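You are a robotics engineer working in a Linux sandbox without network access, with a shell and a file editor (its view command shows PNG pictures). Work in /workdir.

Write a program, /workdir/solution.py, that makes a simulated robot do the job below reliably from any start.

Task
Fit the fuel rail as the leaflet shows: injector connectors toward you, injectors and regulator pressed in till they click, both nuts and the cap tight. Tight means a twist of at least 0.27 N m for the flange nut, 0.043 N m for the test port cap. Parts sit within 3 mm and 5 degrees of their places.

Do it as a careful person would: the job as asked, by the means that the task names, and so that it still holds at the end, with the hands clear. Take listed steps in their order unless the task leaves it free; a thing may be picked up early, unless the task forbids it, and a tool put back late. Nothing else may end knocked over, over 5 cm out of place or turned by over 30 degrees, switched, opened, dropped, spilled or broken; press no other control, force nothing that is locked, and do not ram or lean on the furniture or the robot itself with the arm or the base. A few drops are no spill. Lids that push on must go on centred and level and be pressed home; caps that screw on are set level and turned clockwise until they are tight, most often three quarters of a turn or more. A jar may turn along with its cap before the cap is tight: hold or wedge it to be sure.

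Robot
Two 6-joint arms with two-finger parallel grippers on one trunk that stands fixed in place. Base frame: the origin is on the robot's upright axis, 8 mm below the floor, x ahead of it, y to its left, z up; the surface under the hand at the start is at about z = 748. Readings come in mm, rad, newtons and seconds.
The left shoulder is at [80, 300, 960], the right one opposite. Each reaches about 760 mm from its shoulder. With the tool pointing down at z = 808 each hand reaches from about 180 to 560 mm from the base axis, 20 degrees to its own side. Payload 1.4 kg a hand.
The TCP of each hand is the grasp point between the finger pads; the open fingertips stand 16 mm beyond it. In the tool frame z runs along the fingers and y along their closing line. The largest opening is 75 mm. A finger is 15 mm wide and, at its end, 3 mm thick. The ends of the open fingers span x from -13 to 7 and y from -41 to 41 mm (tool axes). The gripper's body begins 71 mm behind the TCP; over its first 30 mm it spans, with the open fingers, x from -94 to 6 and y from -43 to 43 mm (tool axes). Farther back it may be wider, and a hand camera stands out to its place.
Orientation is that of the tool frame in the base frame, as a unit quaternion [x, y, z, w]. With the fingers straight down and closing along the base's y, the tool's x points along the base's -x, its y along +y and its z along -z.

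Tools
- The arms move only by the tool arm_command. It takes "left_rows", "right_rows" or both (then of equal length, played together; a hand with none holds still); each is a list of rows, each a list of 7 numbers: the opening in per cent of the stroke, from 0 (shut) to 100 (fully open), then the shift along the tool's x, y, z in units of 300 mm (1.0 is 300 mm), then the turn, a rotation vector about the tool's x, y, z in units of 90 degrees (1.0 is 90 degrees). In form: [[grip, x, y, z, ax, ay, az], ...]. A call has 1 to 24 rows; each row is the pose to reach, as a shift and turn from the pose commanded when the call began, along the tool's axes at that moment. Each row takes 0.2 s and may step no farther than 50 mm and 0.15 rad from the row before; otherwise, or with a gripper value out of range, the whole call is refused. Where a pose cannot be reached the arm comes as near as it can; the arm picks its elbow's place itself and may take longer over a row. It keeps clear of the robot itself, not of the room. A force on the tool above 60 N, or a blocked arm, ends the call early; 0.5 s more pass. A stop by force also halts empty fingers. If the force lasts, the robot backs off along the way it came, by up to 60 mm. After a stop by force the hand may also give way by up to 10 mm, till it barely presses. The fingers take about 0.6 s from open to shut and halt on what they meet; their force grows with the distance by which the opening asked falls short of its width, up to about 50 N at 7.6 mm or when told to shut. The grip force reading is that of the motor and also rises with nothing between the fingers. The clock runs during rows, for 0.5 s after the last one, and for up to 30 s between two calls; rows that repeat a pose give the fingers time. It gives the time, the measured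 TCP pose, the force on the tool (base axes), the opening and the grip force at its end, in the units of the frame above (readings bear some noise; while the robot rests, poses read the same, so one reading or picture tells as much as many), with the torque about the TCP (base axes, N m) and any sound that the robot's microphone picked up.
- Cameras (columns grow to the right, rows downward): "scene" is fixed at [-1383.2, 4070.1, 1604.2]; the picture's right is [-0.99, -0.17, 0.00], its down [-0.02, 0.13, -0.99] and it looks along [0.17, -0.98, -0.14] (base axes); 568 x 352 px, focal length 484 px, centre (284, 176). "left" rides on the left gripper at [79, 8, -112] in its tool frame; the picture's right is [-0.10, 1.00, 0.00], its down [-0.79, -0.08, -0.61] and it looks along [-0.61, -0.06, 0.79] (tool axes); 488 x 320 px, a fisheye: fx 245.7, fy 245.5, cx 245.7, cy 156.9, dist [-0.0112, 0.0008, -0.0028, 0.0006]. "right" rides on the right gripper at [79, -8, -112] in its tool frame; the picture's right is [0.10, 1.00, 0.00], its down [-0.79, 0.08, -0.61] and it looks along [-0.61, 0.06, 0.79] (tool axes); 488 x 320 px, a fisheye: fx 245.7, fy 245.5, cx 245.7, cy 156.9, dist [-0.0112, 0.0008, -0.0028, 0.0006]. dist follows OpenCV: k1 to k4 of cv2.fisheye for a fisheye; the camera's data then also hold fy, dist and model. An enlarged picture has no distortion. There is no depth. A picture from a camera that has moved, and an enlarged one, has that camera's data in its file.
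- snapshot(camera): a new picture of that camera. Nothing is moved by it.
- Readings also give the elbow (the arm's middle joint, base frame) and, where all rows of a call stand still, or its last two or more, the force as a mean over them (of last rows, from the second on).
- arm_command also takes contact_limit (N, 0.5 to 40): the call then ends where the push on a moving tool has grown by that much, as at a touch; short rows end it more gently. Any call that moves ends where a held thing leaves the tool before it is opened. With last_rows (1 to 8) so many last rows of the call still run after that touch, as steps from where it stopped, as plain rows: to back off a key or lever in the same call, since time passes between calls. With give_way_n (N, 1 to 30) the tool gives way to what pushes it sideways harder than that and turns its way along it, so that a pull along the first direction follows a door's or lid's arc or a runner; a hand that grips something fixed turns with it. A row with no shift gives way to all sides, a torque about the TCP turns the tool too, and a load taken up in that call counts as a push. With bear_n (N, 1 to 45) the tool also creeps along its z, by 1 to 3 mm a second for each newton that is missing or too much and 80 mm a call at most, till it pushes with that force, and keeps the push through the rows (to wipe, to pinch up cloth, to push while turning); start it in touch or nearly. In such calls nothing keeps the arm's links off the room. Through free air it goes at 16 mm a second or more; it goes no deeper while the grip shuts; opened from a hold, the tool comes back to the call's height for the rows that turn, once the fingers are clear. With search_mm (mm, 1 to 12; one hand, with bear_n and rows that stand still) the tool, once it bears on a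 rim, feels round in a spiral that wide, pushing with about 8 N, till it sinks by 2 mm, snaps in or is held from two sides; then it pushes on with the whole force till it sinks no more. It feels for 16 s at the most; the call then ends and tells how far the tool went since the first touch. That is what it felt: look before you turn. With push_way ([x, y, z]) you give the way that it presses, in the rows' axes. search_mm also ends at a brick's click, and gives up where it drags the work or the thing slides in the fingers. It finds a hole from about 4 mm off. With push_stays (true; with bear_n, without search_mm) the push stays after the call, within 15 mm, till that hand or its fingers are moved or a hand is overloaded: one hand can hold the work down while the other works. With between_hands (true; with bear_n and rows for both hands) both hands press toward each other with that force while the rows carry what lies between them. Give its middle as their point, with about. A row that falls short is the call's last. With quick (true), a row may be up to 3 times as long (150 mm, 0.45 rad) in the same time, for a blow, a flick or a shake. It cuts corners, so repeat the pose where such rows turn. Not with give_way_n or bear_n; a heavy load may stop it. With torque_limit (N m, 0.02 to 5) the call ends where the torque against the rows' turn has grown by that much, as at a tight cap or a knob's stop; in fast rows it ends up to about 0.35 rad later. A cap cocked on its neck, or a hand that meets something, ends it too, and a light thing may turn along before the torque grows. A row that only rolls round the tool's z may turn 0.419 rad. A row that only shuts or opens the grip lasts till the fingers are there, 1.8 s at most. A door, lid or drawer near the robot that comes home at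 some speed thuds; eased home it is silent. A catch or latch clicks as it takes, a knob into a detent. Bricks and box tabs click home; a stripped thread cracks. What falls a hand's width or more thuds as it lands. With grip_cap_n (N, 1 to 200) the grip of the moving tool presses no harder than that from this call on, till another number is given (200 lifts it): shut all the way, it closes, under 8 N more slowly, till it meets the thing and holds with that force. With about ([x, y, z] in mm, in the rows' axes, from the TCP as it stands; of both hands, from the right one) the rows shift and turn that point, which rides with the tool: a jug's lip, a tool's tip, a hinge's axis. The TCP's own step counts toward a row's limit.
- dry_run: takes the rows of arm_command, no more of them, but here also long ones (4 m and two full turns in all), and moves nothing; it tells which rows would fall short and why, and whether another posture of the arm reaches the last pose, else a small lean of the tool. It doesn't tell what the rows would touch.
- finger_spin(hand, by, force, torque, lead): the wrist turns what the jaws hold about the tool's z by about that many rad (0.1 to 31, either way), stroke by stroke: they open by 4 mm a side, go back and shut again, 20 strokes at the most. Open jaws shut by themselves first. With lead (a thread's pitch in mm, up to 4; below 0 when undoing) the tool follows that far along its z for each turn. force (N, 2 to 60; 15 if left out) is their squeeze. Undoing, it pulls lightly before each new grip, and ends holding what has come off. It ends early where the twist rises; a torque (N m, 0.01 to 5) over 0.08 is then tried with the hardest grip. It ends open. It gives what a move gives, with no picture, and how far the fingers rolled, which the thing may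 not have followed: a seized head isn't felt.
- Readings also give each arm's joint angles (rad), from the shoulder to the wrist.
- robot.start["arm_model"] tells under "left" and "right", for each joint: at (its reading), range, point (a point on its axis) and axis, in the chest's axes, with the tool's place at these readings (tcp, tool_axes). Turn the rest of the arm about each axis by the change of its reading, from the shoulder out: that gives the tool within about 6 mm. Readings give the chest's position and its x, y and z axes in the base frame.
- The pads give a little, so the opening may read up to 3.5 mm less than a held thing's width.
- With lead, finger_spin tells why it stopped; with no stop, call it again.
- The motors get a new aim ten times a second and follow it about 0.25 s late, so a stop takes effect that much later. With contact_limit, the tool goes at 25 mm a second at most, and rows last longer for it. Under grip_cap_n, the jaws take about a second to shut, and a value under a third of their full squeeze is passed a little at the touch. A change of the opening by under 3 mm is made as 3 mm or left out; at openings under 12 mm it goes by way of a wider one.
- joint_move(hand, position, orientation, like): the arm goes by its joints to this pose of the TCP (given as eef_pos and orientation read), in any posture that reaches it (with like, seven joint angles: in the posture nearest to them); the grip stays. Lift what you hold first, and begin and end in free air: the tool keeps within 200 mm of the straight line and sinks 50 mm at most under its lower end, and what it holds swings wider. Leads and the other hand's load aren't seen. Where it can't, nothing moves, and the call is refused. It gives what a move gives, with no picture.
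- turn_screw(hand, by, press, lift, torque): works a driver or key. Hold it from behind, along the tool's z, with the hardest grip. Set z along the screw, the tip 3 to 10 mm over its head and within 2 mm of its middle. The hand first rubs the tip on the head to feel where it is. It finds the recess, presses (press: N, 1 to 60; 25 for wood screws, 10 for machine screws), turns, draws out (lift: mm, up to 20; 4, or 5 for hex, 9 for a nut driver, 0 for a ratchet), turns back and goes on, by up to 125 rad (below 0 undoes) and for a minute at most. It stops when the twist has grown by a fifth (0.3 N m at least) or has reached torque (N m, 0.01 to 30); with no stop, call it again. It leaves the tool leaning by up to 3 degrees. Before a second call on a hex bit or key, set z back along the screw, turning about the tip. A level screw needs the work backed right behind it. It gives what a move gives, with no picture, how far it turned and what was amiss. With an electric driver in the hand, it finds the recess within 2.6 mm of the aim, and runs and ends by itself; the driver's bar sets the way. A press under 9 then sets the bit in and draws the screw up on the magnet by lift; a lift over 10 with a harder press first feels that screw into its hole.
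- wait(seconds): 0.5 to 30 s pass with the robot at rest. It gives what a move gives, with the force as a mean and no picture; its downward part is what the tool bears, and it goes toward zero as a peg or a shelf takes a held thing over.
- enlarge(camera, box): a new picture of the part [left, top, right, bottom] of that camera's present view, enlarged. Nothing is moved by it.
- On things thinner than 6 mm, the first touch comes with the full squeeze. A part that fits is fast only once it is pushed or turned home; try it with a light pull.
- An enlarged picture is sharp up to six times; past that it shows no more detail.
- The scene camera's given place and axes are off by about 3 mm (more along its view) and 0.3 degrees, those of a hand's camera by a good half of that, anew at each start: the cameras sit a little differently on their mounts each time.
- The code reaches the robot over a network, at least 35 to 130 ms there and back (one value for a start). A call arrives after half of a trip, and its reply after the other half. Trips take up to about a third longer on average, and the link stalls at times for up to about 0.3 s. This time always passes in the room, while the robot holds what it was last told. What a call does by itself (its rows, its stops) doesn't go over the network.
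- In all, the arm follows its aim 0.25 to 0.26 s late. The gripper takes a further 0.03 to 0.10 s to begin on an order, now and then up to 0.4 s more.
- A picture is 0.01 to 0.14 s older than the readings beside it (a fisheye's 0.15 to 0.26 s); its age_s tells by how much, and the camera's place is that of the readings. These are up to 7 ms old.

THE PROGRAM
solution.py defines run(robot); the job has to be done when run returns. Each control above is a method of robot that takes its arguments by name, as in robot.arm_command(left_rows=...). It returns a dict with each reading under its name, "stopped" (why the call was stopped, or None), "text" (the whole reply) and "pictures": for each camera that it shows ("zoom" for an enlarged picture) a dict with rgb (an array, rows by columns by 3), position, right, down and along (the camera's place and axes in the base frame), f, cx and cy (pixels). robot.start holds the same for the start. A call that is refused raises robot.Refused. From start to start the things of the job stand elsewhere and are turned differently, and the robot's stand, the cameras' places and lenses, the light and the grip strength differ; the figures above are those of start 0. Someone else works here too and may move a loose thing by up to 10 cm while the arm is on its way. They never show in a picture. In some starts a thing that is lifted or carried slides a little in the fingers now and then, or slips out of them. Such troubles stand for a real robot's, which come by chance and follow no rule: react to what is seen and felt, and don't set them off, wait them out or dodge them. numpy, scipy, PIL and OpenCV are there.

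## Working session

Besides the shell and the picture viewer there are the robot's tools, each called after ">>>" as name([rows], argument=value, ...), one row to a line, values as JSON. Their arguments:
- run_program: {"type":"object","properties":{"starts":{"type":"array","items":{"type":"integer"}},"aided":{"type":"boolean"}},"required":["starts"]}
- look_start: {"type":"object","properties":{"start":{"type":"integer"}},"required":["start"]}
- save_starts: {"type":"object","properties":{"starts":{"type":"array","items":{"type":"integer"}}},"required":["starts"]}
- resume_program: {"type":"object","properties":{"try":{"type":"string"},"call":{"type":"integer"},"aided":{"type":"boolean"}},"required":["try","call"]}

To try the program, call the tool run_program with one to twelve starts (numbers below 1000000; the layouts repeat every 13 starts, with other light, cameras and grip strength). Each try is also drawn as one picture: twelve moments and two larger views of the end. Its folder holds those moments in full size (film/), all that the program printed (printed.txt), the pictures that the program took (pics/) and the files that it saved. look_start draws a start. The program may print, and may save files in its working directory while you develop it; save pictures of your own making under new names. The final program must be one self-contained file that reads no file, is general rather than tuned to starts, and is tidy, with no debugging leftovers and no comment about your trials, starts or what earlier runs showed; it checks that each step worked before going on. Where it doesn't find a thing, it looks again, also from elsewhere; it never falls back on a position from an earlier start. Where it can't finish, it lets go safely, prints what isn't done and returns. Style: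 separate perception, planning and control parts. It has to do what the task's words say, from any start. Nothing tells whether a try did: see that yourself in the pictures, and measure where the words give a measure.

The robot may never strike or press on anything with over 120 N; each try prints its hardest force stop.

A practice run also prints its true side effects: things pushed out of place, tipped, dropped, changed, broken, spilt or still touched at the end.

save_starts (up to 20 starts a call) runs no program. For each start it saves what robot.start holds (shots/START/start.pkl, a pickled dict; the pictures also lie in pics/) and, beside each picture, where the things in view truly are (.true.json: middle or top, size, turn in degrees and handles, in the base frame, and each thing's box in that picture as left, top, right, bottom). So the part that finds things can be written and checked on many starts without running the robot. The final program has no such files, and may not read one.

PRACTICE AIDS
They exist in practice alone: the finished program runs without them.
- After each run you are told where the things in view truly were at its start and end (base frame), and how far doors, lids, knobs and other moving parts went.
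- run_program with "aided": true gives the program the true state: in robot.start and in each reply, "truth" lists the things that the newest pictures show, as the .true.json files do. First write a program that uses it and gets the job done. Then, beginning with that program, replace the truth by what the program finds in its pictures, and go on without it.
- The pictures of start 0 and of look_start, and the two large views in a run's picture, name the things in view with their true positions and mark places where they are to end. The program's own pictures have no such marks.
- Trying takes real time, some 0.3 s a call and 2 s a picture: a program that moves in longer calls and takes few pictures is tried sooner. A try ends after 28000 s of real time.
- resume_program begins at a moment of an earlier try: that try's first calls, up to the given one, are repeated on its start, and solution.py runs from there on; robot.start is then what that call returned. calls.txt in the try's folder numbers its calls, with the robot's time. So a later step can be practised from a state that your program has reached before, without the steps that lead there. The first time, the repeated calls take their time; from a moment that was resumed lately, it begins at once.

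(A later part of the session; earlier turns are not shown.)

```bash
cd /workdir && cat src/f_search.py src/d_vision.py
```

```text
TABLE_LOW, TABLE_HIGH = np.array([180.0, -790.0]), np.array([940.0, 790.0])


class PlanView:
    """The pictures' edges as seen from straight above, sharp for what lies at one height."""

    STEP, PADDED = 2.0, (900, 500)

    def __init__(self, pictures, z):
        self.places = level_grid(TABLE_LOW, TABLE_HIGH, self.STEP, z)
        self.size = tuple(((TABLE_HIGH - TABLE_LOW) // self.STEP + 1).astype(int)[::-1])
        total, weights = np.zeros(self.size + (4,), np.float32), np.zeros(self.size, np.float32)
        for picture in pictures:
            pixels, sight = picture.project(self.places), picture.eye - self.places
            weight = picture.shows(pixels) * np.clip(sight[:, 2] * 300 ** 2 / length(sight) ** 3, 0, 1) ** 2
            weight = cv2.erode(weight.reshape(self.size).astype(np.float32), np.ones((3, 3)))
            image = picture.sample(picture.smooth(0.7), pixels).reshape(self.size + (3,))
            total += edge_directions(image) * weight[..., None]
            weights += weight
        self.field = spread_edges(total / (weights[..., None] + 0.02), 1.5)
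        self.spectrum = fft.rfft2(self.field, self.PADDED, axes=(0, 1))

    def matches(self, thing, height, yaws, allowed, count):
        """The thing at the places and yaws at which its level edges of that height match best."""
        edges = thing.shape.edges
        edges = edges[(np.abs(edges[:, 2] - height) < 1) & (np.abs(edges[:, 5]) < 0.01) & (edges[:, 8] == 0)]
        best, best_yaw = np.zeros(len(self.places)), np.zeros(len(self.places))
        for yaw in yaws:
            points, run = (part @ rot(2, yaw).T for part in (edges[:, :3] * thing.scale, edges[:, 3:6]))
            template = np.zeros(self.PADDED + (4,), np.float32)
            column, row = np.rint(-points[:, :2] / self.STEP).astype(int).T
            np.add.at(template, (row, column), edge_pattern(run) / len(edges))
            scores = fft.irfft2(np.einsum('ijk,ijk->ij', self.spectrum, fft.rfft2(template, axes=(0, 1))))
            scores = scores[:self.size[0], :self.size[1]].ravel()
            best_yaw[scores > best] = yaw
            best = np.maximum(best, scores)
        rows = np.argsort(-best)[:40000]
        rows = rows[allowed(self.places[rows])]
        return [thing.at(pose(self.places[i] - height * thing.scale * Z, rot(2, best_yaw[i])))
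                for i in rows[summits(self.places[rows], best[rows], 12, count)]]


def in_the_way(thing, eye, target, radius=60.0):
    """Whether the thing comes near enough to the line of sight to hide something at the target."""
    return thing.distance(np.linspace(eye, target, 12), 2 * radius).min() < radius


def best_views(pictures, points, others, count):
    """The pictures that show most of the points, from near and from above."""
    merits = []
    for picture in pictures:
        sight = picture.eye - points.mean(axis=0)
        merits.append(picture.sees(points, others, 3).mean() * (0.3 + unit(sight)[2]) / length(sight))
    return [pictures[i] for i in np.argsort(merits)[::-1][:count] if merits[i] > 0]


def upright_doubt(shift, yaw_deg):
    """Covariance of the pose of a thing that stands on a known surface."""
    return spread((shift, shift, 0.7), (0.2, 0.2, yaw_deg))


def load_of(block):
    """The small parts at their spots on a block."""
    spots = {'seal block': [('seal', spot) for spot in SEAL_SPOTS],
             'parts block': [('spacer', spot) for spot in SPACER_SPOTS] + [('nut', spot) for spot in NUT_SPOTS]
             + [('cap', CAP_SPOT)]}.get(block.kind, [])
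    return [make(kind, pose(block.point(spot), axes_of(block.frame)), block.scale) for kind, spot in spots]


def find_standing(kind, pictures, manifold, others):
    """Searches the table for one of the big things; None if it isn't seen."""
    height, colour, rise, least = {
        'seal block': (SEAL_BLOCK_TOP, None, 0, 0.45), 'parts block': (PARTS_BLOCK_TOP, None, 0, 0.45),
        'rail': (BAR_TOP, 'blue', -6, 0.4), 'driver': (STAND_TOP, 'orange', 75, 0.25), 'leaflet': (0, None, 0, 0.3)}[kind]
    leaflet = kind == 'leaflet'

    def allowed(places):
        local = manifold.local(places)
        behind = (local[:, 0] > PLATE[1][0] + 30) & (np.abs(local[:, 1]) < 350)
        free = np.all([thing.distance(places) > 5 for thing in others], axis=0)
        if colour:
            tint = tint_share(pictures, places + rise * manifold.scale * Z, others, colour)
            free &= tint >= 0.4 * tint.max()
        return free & (behind | (not leaflet))

    plan = PlanView(pictures, manifold.place[2] + height * manifold.scale)
    starts = plan.matches(make(kind, np.eye(4), 0.93 if leaflet else manifold.scale), height,
                          (np.arange(-45, 46, 2) if leaflet else np.arange(0, 360, 3)) * DEG, allowed, 5)
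    if leaflet:
        starts = [make(kind, start.frame, scale) for start in starts for scale in (0.88, 0.93, 0.98)]
    else:
        starts += [start.at(start.frame @ pose(axes=rot(2, np.pi))) for start in starts]
    found = []
    for start in starts:
        views = best_views(pictures, start.point(start.shape.edges[::40, :3]), others, 6)
        if views:
            fit = fit_edges(start, views, upright_doubt(10, 3), others, blurs=(3, 2, 1, 0.8))
            parts = [fit_edges(part, views, upright_doubt(2, 20), blurs=(1.5, 0.8)).match for part in load_of(fit.thing)]
            found.append((min(1, fit.count / 200) * np.mean([fit.match] * (len(parts) + 1) + parts), fit.thing))
    dbg(kind, np.array([f[0] for f in found]))  #dev
    score, thing = max(found, key=lambda pair: pair[0], default=(0, None))
    return thing if score > least else None


def seen_share(pictures, places, others, evidence):
    """The mean of evidence(picture, pixels, distances) over the pictures that show each place."""
    total, count = np.zeros(len(places)), np.zeros(len(places))
    for picture in pictures:
        distances = length(places - picture.eye)
        rows = np.flatnonzero(picture.shows(picture.project(places)) & (distances < 600))
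        rows = rows[picture.sees(places[rows], others, hand=False)]
        weight = np.minimum(330 / distances[rows], 1) ** 2
        total[rows] += weight * evidence(picture, picture.project(places[rows]), distances[rows])
        count[rows] += weight
    return total / (count + 0.7)


def tint_share(pictures, places, others, colour):
    return seen_share(pictures, places, others, lambda picture, pixels, _: picture.sample(
        cv2.GaussianBlur(picture.tint(colour), (0, 0), 3), pixels))


def green_spots(pictures, table, others, count):
    """Places above the table that look green in all pictures, the clearest first."""
    places = []
    for picture in pictures:
        _, _, sizes, middles = cv2.connectedComponentsWithStats((picture.tint('green') > 0.5).astype(np.uint8))
        rays = picture.rays(middles[1:][sizes[1:, 4] > 5])
        rays = rays[rays[:, 2] < -0.2]
        places += [picture.eye + rays * (table + z - picture.eye[2]) / rays[:, 2:] for z in range(8, 130, 3)]
    places = np.vstack(places)
    places = places[((places[:, :2] > TABLE_LOW) & (places[:, :2] < TABLE_HIGH)).all(axis=1)]
    places = places[np.all([thing.distance(places) > 3 for thing in others], axis=0)]
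    scores = tint_share(pictures, places, others, 'green')
    dbg('green', scores[summits(places, scores, 30, count)])  #dev
    return places[summits(places, scores - 0.2, 30, count)]


def round_spots(pictures, places, radius, colour, others, count):
    """The places at which a ball of that colour shows best in all pictures."""
    angles = np.arange(16) * np.pi / 8
    ring = np.column_stack([np.cos(angles), np.sin(angles)])
    pattern = np.column_stack([np.cos(2 * angles), np.sin(2 * angles)]) / len(ring)

    def outline(picture, pixels, distances):
        rim = pixels[:, None] + (radius * picture.focal[0] / distances)[:, None, None] * ring
        tint = picture.sample(picture.tint(colour), (rim + pixels[:, None]) / 2).mean(axis=1)
        return tint * np.maximum(dot(picture.sample(picture.edge_field(1.5)[..., :2], rim), pattern), 0).sum(axis=1)

    places = places[np.all([thing.distance(places) > 0.7 * radius for thing in others], axis=0)]
    scores = seen_share(pictures, places, others, outline)
    dbg('round', scores[summits(places, scores, 1.5 * radius, count)])  #dev
    return places[summits(places, scores, 1.5 * radius, count)]


def attitudes(tilts_deg, turns, rolls=1):
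    """Rotations that tip a thing by the tilts toward evenly spaced sides, rolled about its own axis."""
    return np.array([rot(2, 2 * np.pi * turn / count) @ rot(1, tilt) @ rot(2, 2 * np.pi * roll / rolls)
                     for tilt in np.array(tilts_deg) * DEG for count in [max(1, round(turns * np.sin(tilt)))]
                     for turn in range(count) for roll in range(rolls)])


def settle(starts, pictures, others, merit=lambda fit: fit.match):
    """The best of the edge fits from several starts, with its merit."""
    per_mm = np.mean([picture.focal[0] / length(starts[0].place - picture.eye) for picture in pictures])
    others = [thing for thing in others if any(in_the_way(thing, picture.eye, starts[0].middle) for picture in pictures)]

    def ranked(things, blurs=(3, 2, 1.5, 1, 0.6, 0.4, 0.3)):
        fits = [fit_edges(thing, pictures, spread_at(spread(4, 12), thing.place - thing.middle), others,
                          np.maximum(per_mm * np.array(blurs), 0.8), slack=2.5) for thing in things]
        return sorted(((fit, merit(fit) * min(1, fit.count / 50)) for fit in fits), key=lambda pair: -pair[1])

    best = ranked([fit.thing for fit, _ in ranked(starts, (3, 2, 1.5))[:4]])[0][0].thing
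    steps = np.random.default_rng(0).normal(size=(6, 6)) * [2, 2, 2, 0.15, 0.15, 0.15]
    return ranked([best] + [best.at(shifted(turned_about(best.frame, best.middle, rotation(step[3:])), step[:3]))
                            for step in steps])[0]


def green_pixels(picture, spot, others):
    """Some of the green pixels round a spot that belong to none of the others."""
    pixels = 4 * np.argwhere(picture.tint('green')[::4, ::4] > 0.7)[:, ::-1]
    pixels = pixels[length(np.cross(picture.rays(pixels), spot - picture.eye)) < 35]
    for thing in others:
        if thing.kind == 'injector':
            pixels = pixels[length(np.cross(picture.rays(pixels), thing.point(INJECTOR_CORE[2]) - picture.eye)) > 22]
    return pixels[::len(pixels) // 40 + 1]


def pose_injector(spot, pictures, scale, others):
    """The injector whose green part is at the spot, from its colours and then its edges."""
    depths = [picture.depth(others) for picture in pictures]
    greens = [green_pixels(picture, spot, others) for picture in pictures]
    floor = others[0].place[2]

    def colours(frames):
        spine = placed(frames, ring_points(0, range(3, 78, 6), 1) * scale)
        gaps = np.minimum(others[0].distance(spine.reshape(-1, 3), 5).reshape(len(frames), -1), spine[..., 2] - floor)
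        total = np.minimum(gaps - 2, 0).sum(axis=-1) / 20
        for picture, green in zip(pictures, greens):
            pixels = picture.project(placed(frames, INJECTOR_CORE * scale))
            misses = length(pixels[:, None] - green[:, None]).min(axis=-1) * length(spot - picture.eye) / picture.focal[0]
            total -= np.clip((misses / scale - 12) / 5, 0, 1).sum(axis=-1) / (len(green) + 1) / len(pictures)
        for colour, points, weight in (('green', INJECTOR_GREEN, 0.6), ('red', INJECTOR_RED, 0.3),
                                       ('dark', INJECTOR_DARK, 0.3)):
            points = placed(frames, points * scale)
            for picture, depth in zip(pictures, depths):
                pixels = picture.project(points)
                hidden = ~picture.inside(pixels) | (picture.sample(depth, pixels / 4) < length(points - picture.eye) - 2)
                hidden |= (colour != 'green') & (picture.sample(picture.tint('green'), pixels) > 0.5)
                tint = np.where(hidden, 0.4, picture.sample(picture.tint(colour), pixels))
                total += weight * tint.mean(axis=-1) / len(pictures)
        return total

    def unlike(frames, scores, apart, count):
        marks = (axes_of(frames) @ [[0, -0.7], [0, 0], [1, 0]]).reshape(-1, 6)
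        return frames[summits(marks, scores + 9, apart, count)]

    middle = pose(-INJECTOR_GREEN.mean(axis=0) * scale)
    frames = pose(spot, attitudes(np.arange(0, 181, 15), 24, 12))
    frames = unlike(frames, colours(frames @ middle), 0.5, 70)
    random = np.random.default_rng(0)
    for size in (1.5, 1.2, 1, 0.8, 0.6, 0.4, 0.3):
        steps = random.normal(size=(40 * len(frames), 6)) * size * [2.5, 2.5, 2.5, 0.1, 0.1, 0.1]
        steps[:len(frames)] = 0
        trials = nudged(np.tile(frames, (40, 1, 1)), steps)
        scores = colours(trials @ middle).reshape(40, -1)
        frames = trials.reshape(40, -1, 4, 4)[scores.argmax(axis=0), np.arange(len(frames))]
    starts = [make('injector', frame @ middle, scale) for frame in unlike(frames, scores.max(axis=0), 0.4, 12)]
    return settle(starts, pictures, others, lambda fit: (2 * fit.match + colours(fit.thing.frame[None])[0]) / 3)


def pose_round(kind, spot, pictures, scale, others):
    """The turned part whose middle is near the spot, however it lies."""
    ticks = np.arange(-6, 7, 3.0)
    shifts = np.stack(np.meshgrid(ticks, ticks, ticks), axis=-1).reshape(-1, 3)
    tilts = {'regulator': (0, 55, 75, 90, 105, 125, 180), 'seal': (0, 90), 'spacer': (0, 90)}.get(kind, (0, 90, 180))
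    starts = []
    for axes in attitudes(tilts, 20):
        guess = make(kind, pose(spot, axes) @ pose(-SHAPES[kind].middle * scale), scale)
        scores = sweep(guess, pictures, guess.place + shifts, 2, tile=1e4, samples=40)
        starts.append((scores.max(), guess.at(shifted(guess.frame, shifts[scores.argmax()]))))
    starts.sort(key=lambda start: -start[0])
    return settle([start for _, start in starts[:6]], pictures, others)


def pose_part(kind, spot, pictures, scale, others):
    """The best fit of a part of that kind near the spot, with its merit."""
    if kind == 'injector':
        return pose_injector(spot, pictures, scale, others)
    return pose_round(kind, spot, pictures, scale, others)


def measure(thing, pictures, focus, doubt, others, restarts=0, trust=0.1):
    """Fits a thing to close pictures, also from some restarts at random poses.

    doubt is the covariance of its pose at the point focus; trust is what the pictures count
    against it, given that the errors of neighbouring edges go together.
    """
    per_mm = np.mean([picture.focal[0] / length(focus - picture.eye) for picture in pictures])
    others = [other for other in others if any(in_the_way(other, picture.eye, focus, 110) for picture in pictures)]
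    span = 2.5 * np.sqrt(np.diag(doubt)[:3].max())
    doubt = spread_at(doubt, thing.place - focus)
    blurs = np.maximum(per_mm * np.array([2.0, 1.4, 1.0, 0.7, 0.45, 0.3, 0.2, 0.15]), 1)
    yaws = np.array((0, 20, -20) if thing.kind == 'nut' and doubt[5, 5] > (10 * DEG) ** 2 else (0,)) * DEG
< truncated lines 265-290 >
...s(tensor)).astype(np.float32)
    crest = np.maximum(slope - cv2.GaussianBlur(slope, (0, 0), 2), 0)
    strength = crest ** 2 / (crest ** 2 + 0.012 ** 2)
    phase = tensor / (np.abs(tensor) + 1e-12)
    return np.dstack([part(phase ** k) * strength for k in (1, 2) for part in (np.real, np.imag)]).astype(np.float32)


def spread_edges(field, blur):
    field = cv2.GaussianBlur(field, (0, 0), blur) * (0.5 + blur)
    return field / np.maximum(1, length(field) / 1.4)[..., None]


def edge_pattern(run):
    """Weights for edge_directions that pick out edges which run this way."""
    phase = -np.exp(2j * heading(run))
    return np.stack([0.6 * phase.real, 0.6 * phase.imag, 0.4 * (phase ** 2).real, 0.4 * (phase ** 2).imag], axis=-1)


class Picture:
    """One picture with its lens, and the pose at which its camera is believed to be."""

    def __init__(self, data, camera, hand):
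        self.rgb = data['rgb']
        self.focal = np.array([data['f'], data.get('fy', data['f'])])
        self.centre = np.array([data['cx'], data['cy']]) - 0.5
        self.bend = np.array(data['dist']) if 'dist' in data else None
        self.size = np.array(self.rgb.shape[1::-1])
        self.camera = camera
        self.hand = hand
        self._smooth, self._fields = {}, {}

    @property
    def eye(self):
        return place_of(self.camera)

    def repose(self, camera):
        """Moves the picture, and the hand in it, to a better known pose."""
        if self.hand:
            self.hand = self.hand.at(camera @ inverse(self.camera) @ self.hand.frame)
        self.camera = camera

    def _bent(self, angle):
        return angle * np.polyval([*self.bend[::-1], 1], angle ** 2)

    def project(self, points):
        local = (np.asarray(points, float) - self.eye) @ axes_of(self.camera)
        if self.bend is None:
            return self.centre + self.focal * local[..., :2] / np.maximum(local[..., 2:], 1e-3)
        out = np.maximum(length(local[..., :2]), 1e-9)
        angle = np.minimum(np.arctan2(out, local[..., 2]), 1.6)
        return self.centre + self.focal * local[..., :2] * (self._bent(angle) / out)[..., None]

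    def rays(self, pixels):
        flat = (np.asarray(pixels, float) - self.centre) / self.focal
        if self.bend is not None:
            bent = np.maximum(length(flat), 1e-9)
            angle = bent
            for _ in range(3):
                angle = angle + bent - self._bent(angle)
            flat = flat * (np.tan(np.minimum(angle, 1.5)) / bent)[..., None]
        local = np.concatenate([flat, np.ones(flat.shape[:-1] + (1,))], axis=-1)
        return unit(local) @ axes_of(self.camera).T

    def inside(self, pixels, border=2):
        within = np.all((pixels >= border) & (pixels <= self.size - 1 - border), axis=-1)
        if self.bend is not None:
            within &= length((pixels - self.centre) / self.focal) < 1.02
        return within

    def smooth(self, blur):
        """The picture blurred, on a scale on which steps count alike in light and shade."""
        if blur not in self._smooth:
            self._smooth[blur] = np.log(cv2.GaussianBlur(self.rgb.astype(np.float32), (0, 0), blur) + 25)
        return self._smooth[blur]

    def edge_field(self, blur):
        if blur not in self._fields:
            self._fields[blur] = spread_edges(edge_directions(self.smooth(0.7)) * self.unhidden[..., None], blur)
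        return self._fields[blur]

    def tint(self, colour):
        """From 0 to 1, how clearly each pixel has the colour."""
        if colour not in self._fields:
            r, g, b = np.moveaxis(cv2.GaussianBlur(self.rgb.astype(np.float32), (0, 0), 0.7), -1, 0)
            excess = {'green': (g - np.maximum(r, 0.9 * b)) / (g + 15) - 0.14,
                      'red': (r - 1.5 * np.maximum(g, b)) / (r + 15) - 0.15,
                      'dark': 0.3 * (0.8 - np.maximum(r, g) / np.percentile(r, 70)),
                      'brass': (np.minimum(r, 1.25 * g) - 1.3 * b) / (r + 15),
                      'orange': (r - g - b) / (r + 15) - 0.06,
                      'blue': (b - np.maximum(g, 1.4 * r)) / (b + 15) - 0.14}[colour]
            self._fields[colour] = np.clip(excess / 0.14, 0, 1)
        return self._fields[colour]

    def depth(self, others=()):
        """How far the hand or the nearest of the others is, at every fourth pixel; 0 at the rim of the lens."""
        pixels = np.stack(np.meshgrid(*[np.arange(1.5, size, 4) for size in self.size]), axis=-1)
        rays = self.rays(pixels.reshape(-1, 2))
        depth = np.min([thing.first_hit(self.eye, rays) for thing in (self.hand, *others)], axis=0)
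        return (np.minimum(depth, 5000).reshape(pixels.shape[:2]) * self.inside(pixels, 0)).astype(np.float32)

    @cached_property
    def unhidden(self):
        """1 for pixels that show neither the hand nor the rim of the lens, else 0."""
        free = cv2.erode((self.depth() > 1000).astype(np.uint8), np.ones((2, 2)))
        return cv2.resize(free, tuple(self.size), interpolation=cv2.INTER_NEAREST)

    def sample(self, image, pixels):
        count = pixels.size // 2
        flat = np.zeros((count // 256 + 1, 256, 2), np.float32)
        flat.reshape(-1, 2)[:count] = pixels.reshape(-1, 2)
        values = cv2.remap(image, flat, None, cv2.INTER_LINEAR, borderMode=cv2.BORDER_REPLICATE)
        return values.reshape((-1,) + image.shape[2:])[:count].reshape(pixels.shape[:-1] + image.shape[2:])

    def shows(self, pixels):
        return self.inside(pixels) & (self.sample(self.unhidden, pixels) > 0)

    def sees(self, points, others=(), slack=0.8, hand=True):
        """Which points lie in the picture and are hidden neither by the hand nor by others."""
        seen = self.inside(self.project(points))
        for thing in filter(None, (hand and self.hand, *others)):
            rows = np.flatnonzero(seen)
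            offset = points[rows] - self.eye
            seen[rows] = thing.first_hit(self.eye, unit(offset)) > length(offset) - slack
        return seen


class EdgeTrace:
    """The visible edge samples of a thing in one picture, and the picture's edges across them."""

    CONTRAST = 0.035

    def __init__(self, picture, thing, others, pitch):
        """pitch: the wanted distance between samples, in pixels."""
        points, tangents, probes, valid = thing.shape.edge_points(thing.local(picture.eye))
        points, tangents = thing.point(points), tangents @ axes_of(thing.frame).T
        pixels = picture.project(points)
        along = (picture.project(points + 0.01 * tangents) - pixels) * 100
        run = np.cumsum(np.minimum(length(along) * thing.shape.edges[:, 9] * thing.scale / pitch, 1))
        rows = np.flatnonzero(valid & (np.diff(np.floor(run), prepend=0) > 0) & picture.inside(pixels))
        rows = rows[picture.sees(thing.point(probes[rows]), (thing, *others))]
        self.picture, self.rows = picture, rows
        self.points, self.pixels, self.along = points[rows], pixels[rows], unit(along[rows])
        self.normals = self.along[:, ::-1] * [1, -1]
        pull = np.stack([dot(picture.project(self.points + 0.01 * axis) - self.pixels, self.normals)
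                         for axis in (X, Y, Z)], axis=-1) * 100
        self.jacobian = np.hstack([pull, np.cross(self.points - thing.place, pull)])

    def strengths(self, reach, stride=1):
        """Edge strength from 0 to 1 at offsets -reach to reach (in strides) across each sample."""
        if not len(self.rows):
            return np.zeros((0, 2 * reach + 1))
        across = np.arange(-reach - 1, reach + 2)[:, None, None] * self.normals[:, None, None]
        aside = np.array([-1.5, 0, 1.5])[:, None] * self.along[:, None, None]
        grid = self.pixels[:, None, None] + stride * (across + aside)
        colours = self.picture.sample(self.picture.smooth(0.7 * stride), grid)
        middle = colours.mean(axis=2)
        slope = length(middle[:, 2:] - middle[:, :-2]) / 2
        skew = length(colours[:, 1:-1, 2] - colours[:, 1:-1, 0]) / 3
        slope = slope * slope ** 2 / (slope ** 2 + 2 * skew ** 2 + 1e-9)
        return slope / (slope + self.CONTRAST) * self.picture.inside(grid[:, 1:-1, 1])

    def shift_scores(self, shifts, stride):
        """The summed edge strength under the samples for each of some small shifts of the thing."""
        index = np.rint(shifts @ self.jacobian[:, :3].T / stride).astype(int)
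        reach = np.abs(index).max(initial=0)
        return self.strengths(reach, stride)[np.arange(len(self.rows)), index + reach].sum(axis=1)

    def peaks(self, reach, stride=1, keep=4):
        """Offsets in pixels and strengths of the strongest edges across each sample."""
        strength = self.strengths(reach + 1, stride)
        before, middle, after = strength[:, :-2], strength[:, 1:-1], strength[:, 2:]
        top = np.where((middle >= before) & (middle > after), middle, 0)
        fraction = 0.5 * (after - before) / np.maximum(2 * middle - before - after, 1e-9)
        best = np.argsort(-top, axis=1)[:, :keep]
        offsets = best - reach + np.clip(np.take_along_axis(fraction, best, 1), -0.5, 0.5)
        return offsets * stride, np.take_along_axis(top, best, 1)


class Fit:
    """The outcome of matching a thing's edges to pictures."""

    def __init__(self, thing, information, match, count):
        self.thing, self.information, self.match, self.count = thing, information, match, count


def fit_edges(thing, pictures, doubt, others=(), blurs=(4, 2, 1, 1), expected=None, slack=0.001):
    """Moves a thing until its edges lie on those of the pictures.

    doubt is the covariance of its pose about expected (by default where it starts);
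    blurs are the match tolerances in pixels, from coarse to fine;
    slack is by how much each picture's own place may be off.
    """
    expected = thing.frame if expected is None else expected
    stiffness = block_diag(np.linalg.inv(doubt), np.diag(np.repeat(np.broadcast_to(slack, len(pictures)), 3) ** -2.0))
    shifts = np.zeros((len(pictures), 3))
    for blur in blurs:
        stride = max(1, int(round(blur / 2.5)))
        traces = [EdgeTrace(picture, thing.at(shifted(thing.frame, shift)), others, 3 + blur / 2)
                  for picture, shift in zip(pictures, shifts)]
        jacobian = np.vstack([np.hstack([trace.jacobian, np.kron(slot, trace.jacobian[:, :3])])
                              for trace, slot in zip(traces, np.eye(len(traces)))])
        if len(jacobian) < 8:
            return Fit(thing, np.zeros((6, 6)), 0.0, 0)
        found = [trace.peaks(int(np.ceil(3 * blur / stride)), stride) for trace in traces]
        offsets, strengths = (np.vstack(part) for part in zip(*found))
        strayed, step = np.r_[difference(thing.frame, expected), shifts.ravel()], np.zeros(len(stiffness))
        for sigma in blur * np.array([1.2, 1, 1, 0.8, 0.8, 0.7]):
            misses = offsets - (jacobian @ step)[:, None]
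            votes = strengths ** 2 * np.exp(-0.5 * (misses / sigma) ** 2)
            votes /= votes.sum(axis=1, keepdims=True) + 0.08
            weight = votes.sum(axis=1) / (2 * sigma) ** 2
            pull = (votes * offsets).sum(axis=1) / (2 * sigma) ** 2
            information = jacobian.T @ (jacobian * weight[:, None])
            step = np.linalg.solve(information + stiffness, jacobian.T @ pull - stiffness @ strayed)
        thing, shifts = thing.at(nudged(thing.frame, step[:6])), shifts + step[6:].reshape(-1, 3)
    return Fit(thing, information[:6, :6], float(votes.sum(axis=1).mean()), len(jacobian))


def slide_onto_edges(thing, picture, span, others=(), keep=1):
    """The thing shifted square to the line of sight, by up to span, to where its edges match best."""
    sight = unit(thing.place - picture.eye)
    plane = np.stack([square_to(sight), np.cross(sight, square_to(sight))])
    per_mm = picture.focal[0] / length(thing.place - picture.eye)
    stride = max(1, int(np.ceil(span * per_mm / 24)))
    trace = EdgeTrace(picture, thing, others, 3 + 2 * stride)
    if len(trace.rows) < 8:
        return [thing]
    steps = int(np.ceil(span * per_mm / stride))
    grid = np.stack(np.meshgrid(*[np.arange(-steps, steps + 1)] * 2), axis=-1) * stride / per_mm @ plane
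    score = trace.shift_scores(grid.reshape(-1, 3), stride).reshape(grid.shape[:2]).astype(np.float32)
    tops = np.argwhere(score >= cv2.dilate(score, np.ones((3, 3))))
    tops = tops[np.argsort(-score[tuple(tops.T)])[:keep]]
    return [thing.at(shifted(thing.frame, grid[row, column])) for row, column in tops]


def sweep(thing, pictures, places, blur, tile=110.0, samples=60):
    """How well the thing's edges match the pictures when it is shifted to each of many places.

    blur is the match tolerance in mm.  The score is near 0 for a chance match and at most 1.
    """
    total, weight = np.zeros(len(places)), np.zeros(len(places))
    cells, members = np.unique(np.floor(places[:, :2] / tile), axis=0, return_inverse=True)
    for cell in range(len(cells)):
        rows = np.flatnonzero(members.ravel() == cell)
        sample = thing.at(pose(places[rows].mean(axis=0), axes_of(thing.frame)))
        for picture in pictures:
            if not picture.inside(picture.project(sample.middle), -0.3 * picture.size.min()):
                continue
            points, tangents, probes, valid = thing.shape.edge_points(sample.local(picture.eye))
            chosen = np.flatnonzero(valid)[::max(1, len(points) // (3 * samples))]
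            sight = sample.point(probes[chosen]) - picture.eye
            chosen = chosen[sample.first_hit(picture.eye, unit(sight)) > length(sight) - 0.8]
            points, tangents = sample.point(points[chosen]), tangents[chosen] @ axes_of(sample.frame).T
            run = picture.project(points + 0.1 * tangents) - picture.project(points)
            shares = length(run) / length(run).sum()
            pattern = edge_pattern(run) * shares[:, None]
            per_mm = picture.focal[0] / length(sample.middle - picture.eye)
            field = picture.edge_field(float(np.clip(np.round(blur * per_mm), 1, 12)))
            pixels = picture.project(points + (places[rows] - sample.place)[:, None])
            shown = picture.shows(pixels)
            total[rows] += np.einsum('npk,pk,np->n', picture.sample(field, pixels), pattern, shown)
            weight[rows] += shown @ shares
    return total / (weight + 0.3)


def summits(places, scores, apart, count):
    """Indices of the best places that lie some way apart."""
    chosen, scores = [], scores.copy()
    while len(chosen) < count and scores.max(initial=0) > 0:
        chosen.append(int(scores.argmax()))
        scores[length(places - places[chosen[-1]]) < apart] = 0
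    return chosen


def level_grid(low, high, step, z):
    x, y = np.meshgrid(*[np.arange(a, b + 1e-6, step) for a, b in zip(low, high)])
    return np.column_stack([x.ravel(), y.ravel(), np.full(x.size, float(z))])
```

```bash
cd /workdir && cat dev/x6.py dev/wrap.py dev/sim.py dev/build.py; cat dev/rmap.py
```

```text
def experiment(robot, S):
    def mark(label):
        a = min(S.arms.values(), key=lambda a: bool(a.load)); a.grip(a.asked); checkpoint(S, label)
    if S is None:
        S = Job(robot); S.look_round(); mark('surveyed')
    S.__dict__.setdefault('clicked', set())
    if getattr(S.world, 'table_sides', None) is None: S.world.stake_out()
    if not S.fitted: S.lay_out(); mark('laid')
    for kind in KINDS:
        if not S.free_seats(kind): continue
        ok = S.fit_all(kind); mark(kind)
        if not ok: break
    S.wind_up(); print('UNDONE', S.undone())
    if S.fitted:
        a = S.view(S.world.manifold.point(LANDMARKS) + 90 * Z, (340, 420)); a.look(S.world.manifold.point(LANDMARKS) + 60 * Z, 30); S.park(a)
KINDS = list(SEATS)


# ---- development wrapper ----
import pickle, io, time, traceback, base64, zlib
np.set_printoptions(precision=2, suppress=True, linewidth=170)
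U6 = np.array([1, 1, 1, 57.3, 57.3, 57.3])
_print = print
LOG, NOTES, CALLS = [], [], [0]
def dbg(*a):
    with open('dbg.txt', 'a') as f: _print(f'[{CALLS[0]}]', *a, file=f)
def print(*a):
    dbg(*a); _print(*a)
def _slim(r):
    o = {k: v for k, v in r.items() if k not in ('pictures',)}
    if r.get('pictures'): o['pictures'] = {k: {a: b for a, b in v.items() if a != 'rgb'} for k, v in r['pictures'].items()}
    return o
TRUE_NAMES={'seal':'injector seal','rail':'fuel rail','spacer':'rail spacer','injector':'green injector','nut':'flange nut','regulator':'pressure regulator','cap':'test port cap'}
def truly(robot, kind, near, world=None):
    T = [t for t in robot.truth or [] if t['name'].startswith(TRUE_NAMES[kind])]
    if not T: return None
    t = min(T, key=lambda t: length(np.subtract(t['centre'], near))); off = ORIGIN; yaw = 0
    if world and robot.manifold:
        M = world.manifold; yaw = heading(axis_of(M.frame, 0)) / DEG
        off = np.r_[robot.manifold['centre'][:2], robot.manifold['foot_top_z'][0]] - M.point((32.55, 0, 0))
    return '%s true-believed %s yaw %.0f tilt %s' % (kind, np.subtract(t['centre'], near) - off, t['yaw'] - yaw, t['tilt'])
def desc(part,hops):
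    o=[]; f=part.frame
    for h in hops:
        a,b=f@h.take_grip,h.berth.frame@h.put_grip; f=h.berth.frame
        ti=lambda T:'%d/%d'%(angle_between(axis_of(T),-Z)/DEG,np.arcsin(abs(T[2,1]))/DEG)
        o.append(f"{h.side[0].upper()}"+(f"w{h.width/part.scale:.0f}@%d,%d"%tuple(carry(h.take_grip,PAD_TIP)[[0,2]]/part.scale) if part.kind in('injector','regulator') else '')+f"({ti(a)}>{ti(b)})"+('' if h is hops[-1] else 'boss' if h.berth.fee<0 else ('up' if f[2,2]>.9 else 'ly')+'%d,%d'%tuple(f[:2,3])))
    return ' '.join(o)
class Recorder:
    def __init__(s, robot):
        s.robot, s.start, s.Refused, s.truth = robot, robot.start, robot.Refused, robot.start.get('truth')
        s.manifold = None
        LOG.append(dict(call=CALLS[0], name='start', reply=_slim(robot.start)))
    def __getattr__(s, name):
        def call(**kw):
            t = time.time()
            r = getattr(s.robot, name)(**kw)
            CALLS[0] += 1
            if r.get('truth'): s.truth = r['truth']; s.manifold = ([t for t in s.truth if 'manifold' in t['name']] + [s.manifold])[0]
            for v in r.get('pictures', {}).values(): v['call'] = CALLS[0]
            LOG.append(dict(call=CALLS[0], name=name, kw=kw, reply=_slim(r), wall=time.time() - t))
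            x = [l for l in r['text'].split('\n') if l and not re.match(r'(t:|left_|right_|chest|left joints|right joints|stops so far)', l)]
            if name not in ('snapshot', 'enlarge') and (x or r.get('stopped')): dbg('TEXT', r.get('stopped'), x)
            return r
        return call
class _P(pickle.Pickler):
    def persistent_id(s, o):
        if isinstance(o, Recorder) or type(o).__name__ == 'Recorder': return 'robot'
        if isinstance(o, type) and globals().get(o.__name__) is o: return 'c:' + o.__name__
        if isinstance(o, Shape):
            for k, v in SHAPES.items():
                if v is o: return 's:' + k
        if isinstance(o, np.ndarray) and o.dtype == np.uint8 and o.size > 20000: return 'z:%d,%d' % o.shape[:2]
class _U(pickle.Unpickler):
    robot = None
    def persistent_load(s, k):
        if k == 'robot': return s.robot
        if k[0] == 'z': return np.zeros((*map(int, k[2:].split(',')), 3), np.uint8)
        return globals()[k[2:]] if k[0] == 'c' else SHAPES[k[2:]]
def dumps(o):
    b = io.BytesIO(); _P(b).dump(o); return b.getvalue()
def loads(b, robot=None):
    u = _U(io.BytesIO(b)); u.robot = robot; return u.load()
def note(tag, **kw):
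    NOTES.append(dumps(dict(tag=tag, call=CALLS[0], **kw)))
def checkpoint(job, label=''):
    open(f'state_{CALLS[0]}.pkl', 'wb').write(dumps(job)); dbg('CHECKPOINT', CALLS[0], label, 'cpu %.0f' % time.process_time())
_pic_init = Picture.__init__
def _pic(s, data, camera, hand):
    _pic_init(s, data, camera, hand); s.call = data.get('call')
Picture.__init__ = _pic
Picture.__getstate__ = lambda s: {k: ({} if k in ('_smooth', '_fields') else v) for k, v in s.__dict__.items() if k != 'unhidden'}
STATES = []
_run = run
def run(robot):
    t = time.time()
    def misfit(st):
        job = loads(zlib.decompress(base64.b64decode(st[1]))); d = 0
        for k, a in job.arms.items():
            if k + '_eef_pos' in robot.start: q = a.q.copy(); a._read(robot.start); d += np.abs(a.q - q).sum()
            if k in robot.start.get('pictures', {}): d += abs(robot.start['pictures'][k]['cx'] - a.lens['cx']) * ('dist' in robot.start['pictures'][k])
        return d
    STATE = min(STATES, key=misfit) if STATES else None
    if STATE: CALLS[0] = STATE[0]
    rec = Recorder(robot)
    try:
        if 'experiment' in globals(): experiment(rec, loads(zlib.decompress(base64.b64decode(STATE[1])), rec) if STATE else None)
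        else: _run(rec)
    except Exception:
        dbg('\n'.join(l for l in traceback.format_exc().splitlines() if not set(l) <= set(' ~^'))[-900:]); _print('CRASH', traceback.format_exc().splitlines()[-1][:150])
    dbg('wall %.0f cpu %.0f calls wall %.0f' % (time.time() - t, time.process_time(), sum(e.get('wall', 0) for e in LOG)))
    pickle.dump((LOG, NOTES), open('log.pkl', 'wb'))
"""planning-level dry run: sim.py N... (worlds) or RUN:CALL ; K=kinds, V=1 verbose"""
exec(open('/workdir/dev/vt.py').read())
exec(open('/workdir/dev/fake.py').read())
V=os.environ.get('V'); OUT=[]
def dbg(*a):
    if V: print(*a)
    if a[0] in('SETBACK','  no view') and (t:='!'+' '.join(map(str,a[1:]))) not in OUT: OUT.append(t)
    if a[0]=='FETCH': OUT.append('F:%s%s'%(a[1][:3],a[2].astype(int)))
    if a[0]=='  snatch' and not OUT[-1:]==['sn']: OUT.append('%s/%d'%(a[2],a[3])); OUT.append('sn')
    if a[0]==' crank' and a[2]<100: OUT.append('span%d'%a[2])
    if a[0]==' plan' and 4<float(a[2])<99: OUT.append(a[2]+':'+a[3].split(' ')[0])
def note(*a,**k): pass
def truly(*a): return None
def measure(thing,*a,**k): return Fit(thing,None,1.,100)
_g=Handler.grasp
def grasp(s,part,hop):
    s.arms[hop.side].robot.floor=hop.width-1.5; return _g(s,part,hop)
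Handler.grasp=grasp
_r=Fake.reply
def reply(s):
    for k in s.width: s.width[k]=max(s.width[k],s.floor) if s.width[k]<1 else s.width[k]
    return dict(_r(s),text='snap snap snap snap')
Fake.reply=reply; Fake.floor=0
_rv=Observer.review
def review(s,arm,part,host,doubt):
    _rv(s,arm,part,host,doubt)
    if part.kind in THREADED: part.frame=shifted(part.frame,-Z*min(3,part.place[2]-s.world.manifold.point(SEATS[part.kind])[0,2]))
Observer.review=review
_t=Fastener.tighten
Fastener.tighten=lambda s,a,c,p,i:_t(s,a,c,p,-1)
Station.seek=lambda *a:[]
Station.inspect=lambda s,kind,spot:None
def study(n):
    S=Run(n.split(':')[0]).state(int(n.split(':')[1])) if ':' in n else loads(open(f'/workdir/dev/w{n}.pkl','rb').read())
    S.__class__=Job; S.__dict__.setdefault('fitted',[]); S.clicked=set(); W=S.world; t=time.time()
    for a in S.arms.values():
        a.__dict__.pop('preload',0); a.load=None; a.model.local=ORIGIN; a.reading=a.q=S.parking(a); a.column=None; a._lose_command(); a.PLAY=np.zeros(6); a.width=a.asked=75.
    F=Fake(S.arms)
    if ':' not in n:
        for p in W.of_kind('injector','regulator'): p.frame=W.rested(p).frame
    W.stake_out()
    if 'lay' in os.environ.get('K','lay'): S.lay_out()
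    for kind in SEATS:
        if kind in os.environ.get('K',kind): S.fit_all(kind)
        if OUT: print(n,kind,' '.join(OUT)); OUT.clear()
        for a in S.arms.values():
            if a.load: a.load=None; a.reading=a.q=S.parking(a); a.column=None; a._lose_command(); F.cmd[a.side]=a.command
        seats=S.free_seats(kind); W.things=[p for p in W.things if p.kind!=kind or p in S.fitted]
        for seat in seats: p=make(kind,seat.frame,W.scale); W.things.append(p); S.fitted.append(p)
    print(n,'%.0fs'%(time.time()-t),F.calls,'calls')
for n in sys.argv[1:]:
    if ':' in n or os.path.exists(f'/workdir/dev/w{n}.pkl'): study(n)
"""build.py [final] [exp=dev/x.py] [state=RUN:CALL,RUN:CALL...]"""
import sys,glob,re,base64,zlib,pickle
a=dict((x.split('=')+[1])[:2] for x in sys.argv[1:])
parts=[open(f).read().strip('\n') for f in sorted(glob.glob('/workdir/src/[a-z]_*.py'))]
s='\n\n\n'.join(parts)+'\n'
if 'final' in a:
    s=''.join(l for l in s.splitlines(True) if not l.rstrip().endswith('#dev'))
else:
    if '\ndef run(' not in s: s+='def run(robot): pass\n'
    s+=open('/workdir/dev/wrap.py').read()
    if 'exp' in a: s+=''.join(open(f).read() for f in a['exp'].split(','))
    for st in a.get('state','').split(',') if 'state' in a else []:
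        r,c=st.split(':'); f=glob.glob(f'/workdir/runs/{r}*/state_{c}.pkl')[0]; b=open(f,'rb').read()
        s+=f'\nSTATES.append(({c},{base64.b64encode(zlib.compress(b))!r}))\n'
compile(s,'solution.py','exec'); open('/workdir/solution.py','w').write(s); print(len(s.splitlines()),'lines')
"""room left when a held rod's tip is put behind the wall"""
exec(open('/workdir/dev/vt.py').read())
rng=np.random.default_rng(0); N=5000
az,ti,ro=rng.uniform(-1.7,1.7,N),rng.uniform(0,1.4,N),rng.uniform(-np.pi,np.pi,N)
AX=rot(2,az)@rot(1,np.pi-ti)@rot(2,ro)
for n in sys.argv[1:]:
    S=loads(open(f'/workdir/dev/w{n}.pkl','rb').read()); W=S.world; W.stake_out(); M=W.manifold; s=W.scale
    W.things=[t for t in W.things if t.kind not in('injector','regulator')]; print('L',n)
    for name,reach,tilts,w in (('inj',51,(0,-30,30),22),('drv',125,(0,30),29)):
      for tilt in tilts:
        grip=tilted_grip(s*reach*Z,np.eye(3),PAD_MIDDLE,tilt*DEG,0.); F=inverse(grip)
        rod=np.array([(0,0,z*s,(6.4 if z<20 else 11) if name=='inj' else (9.5 if z<25 else 4 if z<72 else 14.5)) for z in np.arange(6,reach-10,8)]); balls=np.vstack([padded_hand(w*s),placed(F,rod)])
        out=[]
        for x in (140,180):
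            row=''
            for y in range(200,-201,-40):
                best=(-9,'.')
                for side,m in S.calibration.models.items():
                    tools=pose(M.point((x,y,0))+17*Z,AX)@pose(-carry(F,rod[0,:3])); q,mg=m.solve(tools); q=q[mg>.06][:400]
                    if len(q):
                        c=W.clearance(arm_balls(m,q,balls),W.without(),9).max()
                        if c>1.5: best=(c,'B' if best[1]!='.' else side[0])
                row+=best[1]
            out.append(row)
        print('  ',name,'%3d'%tilt,*out,flush=True)
```

```bash
cd /workdir && sed -n 262,280p src/f_search.py; grep -n "^def \|^class \|    def " src/a_geometry.py src/b_shape.py src/e_calibration.py | cut -d: -f3- | tr '\n' ';' | cut -c1-3500; echo; sed -n '/^class Thing/,$p' src/b_shape.py; cat dev/vt.py dev/fake.py; cat /tmp/t1.py
```

```text
    doubt = spread_at(doubt, thing.place - focus)
    blurs = np.maximum(per_mm * np.array([2.0, 1.4, 1.0, 0.7, 0.45, 0.3, 0.2, 0.15]), 1)
    yaws = np.array((0, 20, -20) if thing.kind == 'nut' and doubt[5, 5] > (10 * DEG) ** 2 else (0,)) * DEG
    steps = np.random.default_rng(0).multivariate_normal(np.zeros(6), doubt, restarts // 2)
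    starts = []
    for frame in [*(thing.frame @ pose(axes=rot(2, yaws))), *(nudged(thing.frame, step) for step in (*steps, *-steps))]:
        slid = [thing.at(frame)]
        for picture in (pictures[0], pictures[-1])[:len(pictures)]:
            slid += slide_onto_edges(slid[len(slid) > 1], picture, span, others, keep=1 if restarts else 3)
        starts += slid[-1:] if restarts else slid
    slack = [0.001 if length(picture.eye - pictures[0].eye) < 5 else 0.15 for picture in pictures]
    fits = [fit_edges(start, pictures, doubt * np.sqrt(trust), others, blurs[0 if restarts else 2:6], thing.frame, slack)
            for start in starts]
    fits = [fit_edges(fit.thing, pictures, doubt * trust, others, blurs[5:], thing.frame, slack) for fit in fits]
    strays = [difference(fit.thing.frame, thing.frame) for fit in fits]
    merits = [fit.match * min(1, fit.count / 40) - 0.008 * stray @ np.linalg.solve(doubt, stray)
              for fit, stray in zip(fits, strays)]
    return fits[int(np.argmax(merits))]
def unit(v):;def length(v):;def dot(a, b):;def wrap(angle):;def angle_between(a, b):;def heading(v):;def rot(axis, angle):;def rotation(vector):;def rotation_vector(matrix):;def swing(a, b):;def square_to(v):;def transposed(matrix):;def turned(matrix, v):;def pose(position=(0, 0, 0), axes=np.eye(3)):;def place_of(frame):;def axes_of(frame):;def axis_of(frame, index=2):;def inverse(frame):;def carry(frame, points):;def placed(frames, points):;def shifted(frame, shift):;def nudged(frame, step):;def difference(goal, frame):;def turned_about(frame, point, matrix):;def lever(arm):;def spread(shift, turn_deg, axes=np.eye(3)):;def spread_at(covariance, arm):;class Kinematics:;    def __init__(self, side):;    def chain(self, q):;    def forward(self, q):;    def jacobian(self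, q):;    def sag(self, q):;    def solve(self, tool):;class Shape:;    def __init__(self):;    def _stations(span):;    def _mark(self, points, directions, span, radius=0.0, slope=0.0, side=0.0):;    def line(self, a, b):;    def loop(self, corners):;    def circle(self, centre, axis, radius):;    def lathe(self, origin, axis, profile):;    def hull(self, corners):;    def block(self, low, high):;    def box(self, low, high, frame=np.eye(4)):;    def rod(self, origin, axis, radius, z0, z1):;    def edge_points(self, eye):;    def first_hit(self, eye, rays):;    def bounds(self):;    def middle(self):;    def size(self):;    def balls(self):;    def distance(self, points, horizon):;class Thing:;    def __init__(self, kind, shape, frame, scale=1.0):;    def at(self, frame):;    def place(self):;    def middle(self):;    def size(self):;    def point(self, local):;    def local(self, points):;    def first_hit(self, eye, rays):;    def balls(self):;    def distance(self, points, horizon=60.0):;class ArmModel:;    def __init__(self, kinematics, start, mount):;    def set_errors(self, errors):;    def tool(self, q):;    def camera(self, q):;    def solve(self, tool):;    def doubt(self, q, point):;def fit_mount(model, q, views):;def find_manifold(picture):;class Calibration:;    def __init__(self, models):;    def count(self, side):;    def sight(self, side, q, pictures):;    def _apply(self, unknowns):;    def _misses(self, unknowns):;    def _adjust(self):;

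class Thing:
    """A shape at a pose, with the job's common size factor."""

    def __init__(self, kind, shape, frame, scale=1.0):
        self.kind, self.shape, self.frame, self.scale = kind, shape, frame, scale

    def at(self, frame):
        return Thing(self.kind, self.shape, frame, self.scale)

    @property
    def place(self):
        return place_of(self.frame)

    @property
    def middle(self):
        return self.point(self.shape.middle)

    @property
    def size(self):
        return self.shape.size * self.scale

    def point(self, local):
        return carry(self.frame, np.asarray(local, float) * self.scale)

    def local(self, points):
        return carry(inverse(self.frame), points) / self.scale

    def first_hit(self, eye, rays):
        return self.shape.first_hit(self.local(eye), rays @ axes_of(self.frame)) * self.scale

    def balls(self):
        balls = self.shape.balls * self.scale
        return np.column_stack([carry(self.frame, balls[:, :3]), balls[:, 3]])

    def distance(self, points, horizon=60.0):
        return self.shape.distance(self.local(points), horizon / self.scale) * self.scale
import pickle,glob,sys,os,time
for f in sorted(glob.glob('/workdir/src/[a-z]_*.py')): exec(compile(open(f).read(),f,'exec'))
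exec(open('/workdir/dev/mounts.py').read())
np.set_printoptions(precision=2,suppress=True,linewidth=170)
def loadlog(n): return pickle.load(open(glob.glob(f'/workdir/runs/{n}*/log.pkl')[0],'rb'))
def sheet(ims,cols,sc=1,labels=None,name='a',flip=False):
    out=[]
    for k,im in enumerate(ims):
        im=im[...,::-1] if im.ndim==3 else np.dstack([im]*3)
        if flip: im=im[::-1,::-1]
        im=cv2.resize(np.ascontiguousarray(im),None,fx=sc,fy=sc,interpolation=cv2.INTER_AREA if sc<1 else cv2.INTER_CUBIC)
        if labels is not None: cv2.putText(im,str(labels[k]),(3,14),0,.5,(0,255,255),1)
        out.append(im)
    H=max(i.shape[0] for i in out); W=max(i.shape[1] for i in out); rows=-(-len(out)//cols); M=np.zeros((rows*H,cols*W,3),np.uint8)
    for k,i in enumerate(out): M[k//cols*H:k//cols*H+i.shape[0],k%cols*W:k%cols*W+i.shape[1]]=i
    cv2.imwrite(f'/workdir/pics/{name}.png',M)
def readcam(d): return pose(d['position'],Rotation.from_matrix(np.stack([d['right'],d['down'],d['along']],1)).as_matrix())
def readtool(st,side): return pose(st[side+'_eef_pos'],Rotation.from_quat(st[side+'_orientation']).as_matrix())
def overlay(pic,things,others=(),sc=1.5,pitch=5,handmask=False):
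    im=cv2.resize(pic.rgb,None,fx=sc,fy=sc,interpolation=cv2.INTER_CUBIC)
    for t in things:
        tr=EdgeTrace(pic,t,[o for o in (*things,*others) if o is not t],pitch)
        for u,v in tr.pixels: cv2.circle(im,(int(((u+.5)*sc-.5)*16),int(((v+.5)*sc-.5)*16)),12,(255,0,0),-1,cv2.LINE_AA,4)
    if handmask:
        g=np.stack(np.meshgrid(np.arange(im.shape[1]),np.arange(im.shape[0])),-1).reshape(-1,2)
        m=np.isfinite(pic.hand.first_hit(pic.eye,pic.rays((g+.5)/sc-.5))).reshape(im.shape[:2]).astype(np.uint8)
        im[m!=cv2.erode(m,np.ones((2,2)))]=(0,255,0)
    return im

def run(robot): pass
_p0=print
exec(open('/workdir/dev/wrap.py').read())
print=_p0
def dbg(*a): print(*a)
def checkpoint(*a): pass
class Run:
    def __init__(s,n):
        s.dir=glob.glob(f'/workdir/runs/{n}'+('' if n.endswith('/') else '*'))[0]; s.log,N=pickle.load(open(s.dir+'/log.pkl','rb')); s.notes=[loads(b) for b in N]; s.by={e['call']:e for e in s.log}
    def rgb(s,call):
        F=sorted(glob.glob(s.dir+'/pics/*.png'),key=lambda f:int(os.path.basename(f).split('_')[0])); C=[e['call'] for e in s.log if e['name'] in('snapshot','enlarge')]
        return cv2.imread(F[C.index(call)-len(C)])[...,::-1].copy()
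    def fill(s,p):
        if getattr(p,'call',None) is not None: p.rgb=s.rgb(p.call)
        return p
    def tagged(s,tag): return [n for n in s.notes if n['tag']==tag]
    def state(s,c=None):
        C=sorted(int(re.findall(r'state_(\d+)',f)[0]) for f in glob.glob(s.dir+'/state_*'))
        return loads(open(f'{s.dir}/state_{C[-1] if c is None else c}.pkl','rb').read())
    def truth(s,upto=10**9):
        T=[]
        for e in s.log:
            if e['call']>upto: break
            for t in e['reply'].get('truth') or []:
                T=[u for u in T if not(u['name']==t['name'] and length(np.subtract(u['centre'],t['centre']))<8)]+[t]
        return T
def survey(n):
    R=Run(('020' if n<2 else '021')+f'_start{n}/'); S=R.state()
    P=[R.fill(p) for p in S.pictures()]
    return R,S,P
def crop(p,c,half=45,out=120):
    u=p.project(np.array(c,float)); h=half*p.focal[0]/length(c-p.eye)
    A=np.array([[out/2/h,0,out/2-u[0]*out/2/h],[0,out/2/h,out/2-u[1]*out/2/h]])
    return cv2.warpAffine(p.rgb,A,(out,out),flags=cv2.INTER_CUBIC)
NAMES={'injector seal':'seal','fuel rail':'rail','rail spacer':'spacer','green injector':'injector','flange nut':'nut','pressure regulator':'regulator','test port cap':'cap','injector block':'seal block','rail parts block':'parts block','leaflet':'leaflet','nut driver stand':'driver'}
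def allpics(R,S,upto=10**9):
    out=[]; last={}
    for e in R.log:
        if 'left_joint angles' in e['reply']: last=e['reply']
        if e['name']=='snapshot' and e['call']<=upto:
            arm=S.arms[e['kw']['camera']]; arm.column=None; arm._read(last); d=dict(e['reply']['pictures'][arm.side]); d['rgb']=R.rgb(e['call']); out.append(arm.blank_picture(d))
    return out
class Fake:
    """kinematic stand-in: perfect tracking, black pictures"""
    Refused=RuntimeError
    def __init__(s,arms):
        s.cmd={k:a.command for k,a in arms.items()}; s.width={k:a.width for k,a in arms.items()}; s.lens={k:a.lens for k,a in arms.items()}; s.rows=0; s.calls=0
        for a in arms.values(): a.robot=s; a.DEAD_BAND=np.zeros(6)
    def reply(s):
        r=dict(stopped=None,text='')
        for k,T in s.cmd.items():
            kin=Kinematics(k); q=kin.solve(T)[0]; sg=kin.sign
            r.update({k+'_eef_pos':place_of(T),k+'_orientation':Rotation.from_matrix(axes_of(T)).as_quat(),k+'_width':s.width[k],k+'_force':np.zeros(3),k+'_wrist_torque':np.zeros(3),k+'_joint angles':[-sg*q[0],q[1],0,q[2]+np.pi/2,q[3],sg*q[4]+np.pi/2,-sg*q[5]]})
        return r
    def arm_command(s,**kw):
        for k in s.cmd:
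            if k+'_rows' in kw:
                r=np.array(kw[k+'_rows']); P=s.cmd[k]@pose(r[:,1:4]*300,rotation(r[:,4:]*np.pi/2)); d=difference(P,np.concatenate([[s.cmd[k]],P[:-1]]))
                assert length(d[:,:3]).max()<50 and length(d[:,3:]).max()<.15,d
                s.cmd[k]=P[-1]; s.width[k]=r[-1,0]*.75; s.rows+=len(r); s.calls+=1
        return s.reply()
    def snapshot(s,camera): return dict(pictures={camera:s.lens[camera]})
    def enlarge(s,camera,box): return dict(pictures={'zoom':s.lens[camera]})
exec(open('/workdir/dev/sg.py').read())
from collections import defaultdict
E=defaultdict(list)
for C in cases('052'):
    own,*wit=C['pictures']; los=unit(C['focus']-own.eye); A=swing(Z,los)
    d=spread((1.5,1.5,.1),.5,axes_of(own.camera)) if C['kind']=='seal' else C['doubt']
    f=measure(C['guess'],[own],C['focus'],d,C['others']); t=f.thing; e1=t.middle-C['true']; hand=C['others'][-1]
    g=measure(t,wit,C['focus'],spread((.4,.4,3),.4,A),C['others'],restarts=6)
    e0=C['fit'].middle-C['true']; e2=g.thing.middle-C['true']
    E[C['kind']].append([e0@los,e1@los,e2@los,length(e0[:2]),length(e2[:2]),g.match,g.count])
    if max(length(e0[:2]),length(e2[:2]))>2.2: print(C['name'],C['kind'],e0,e2,'%.2f'%g.match,g.count)
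for k,v in E.items(): v=np.array(v); print(k,len(v),'mean',v[:,:3].mean(0),'rms',np.sqrt((v[:,:5]**2).mean(0)),'match',np.percentile(v[:,5],[0,10,50]),np.percentile(v[:,6],[0,10,50]))
```

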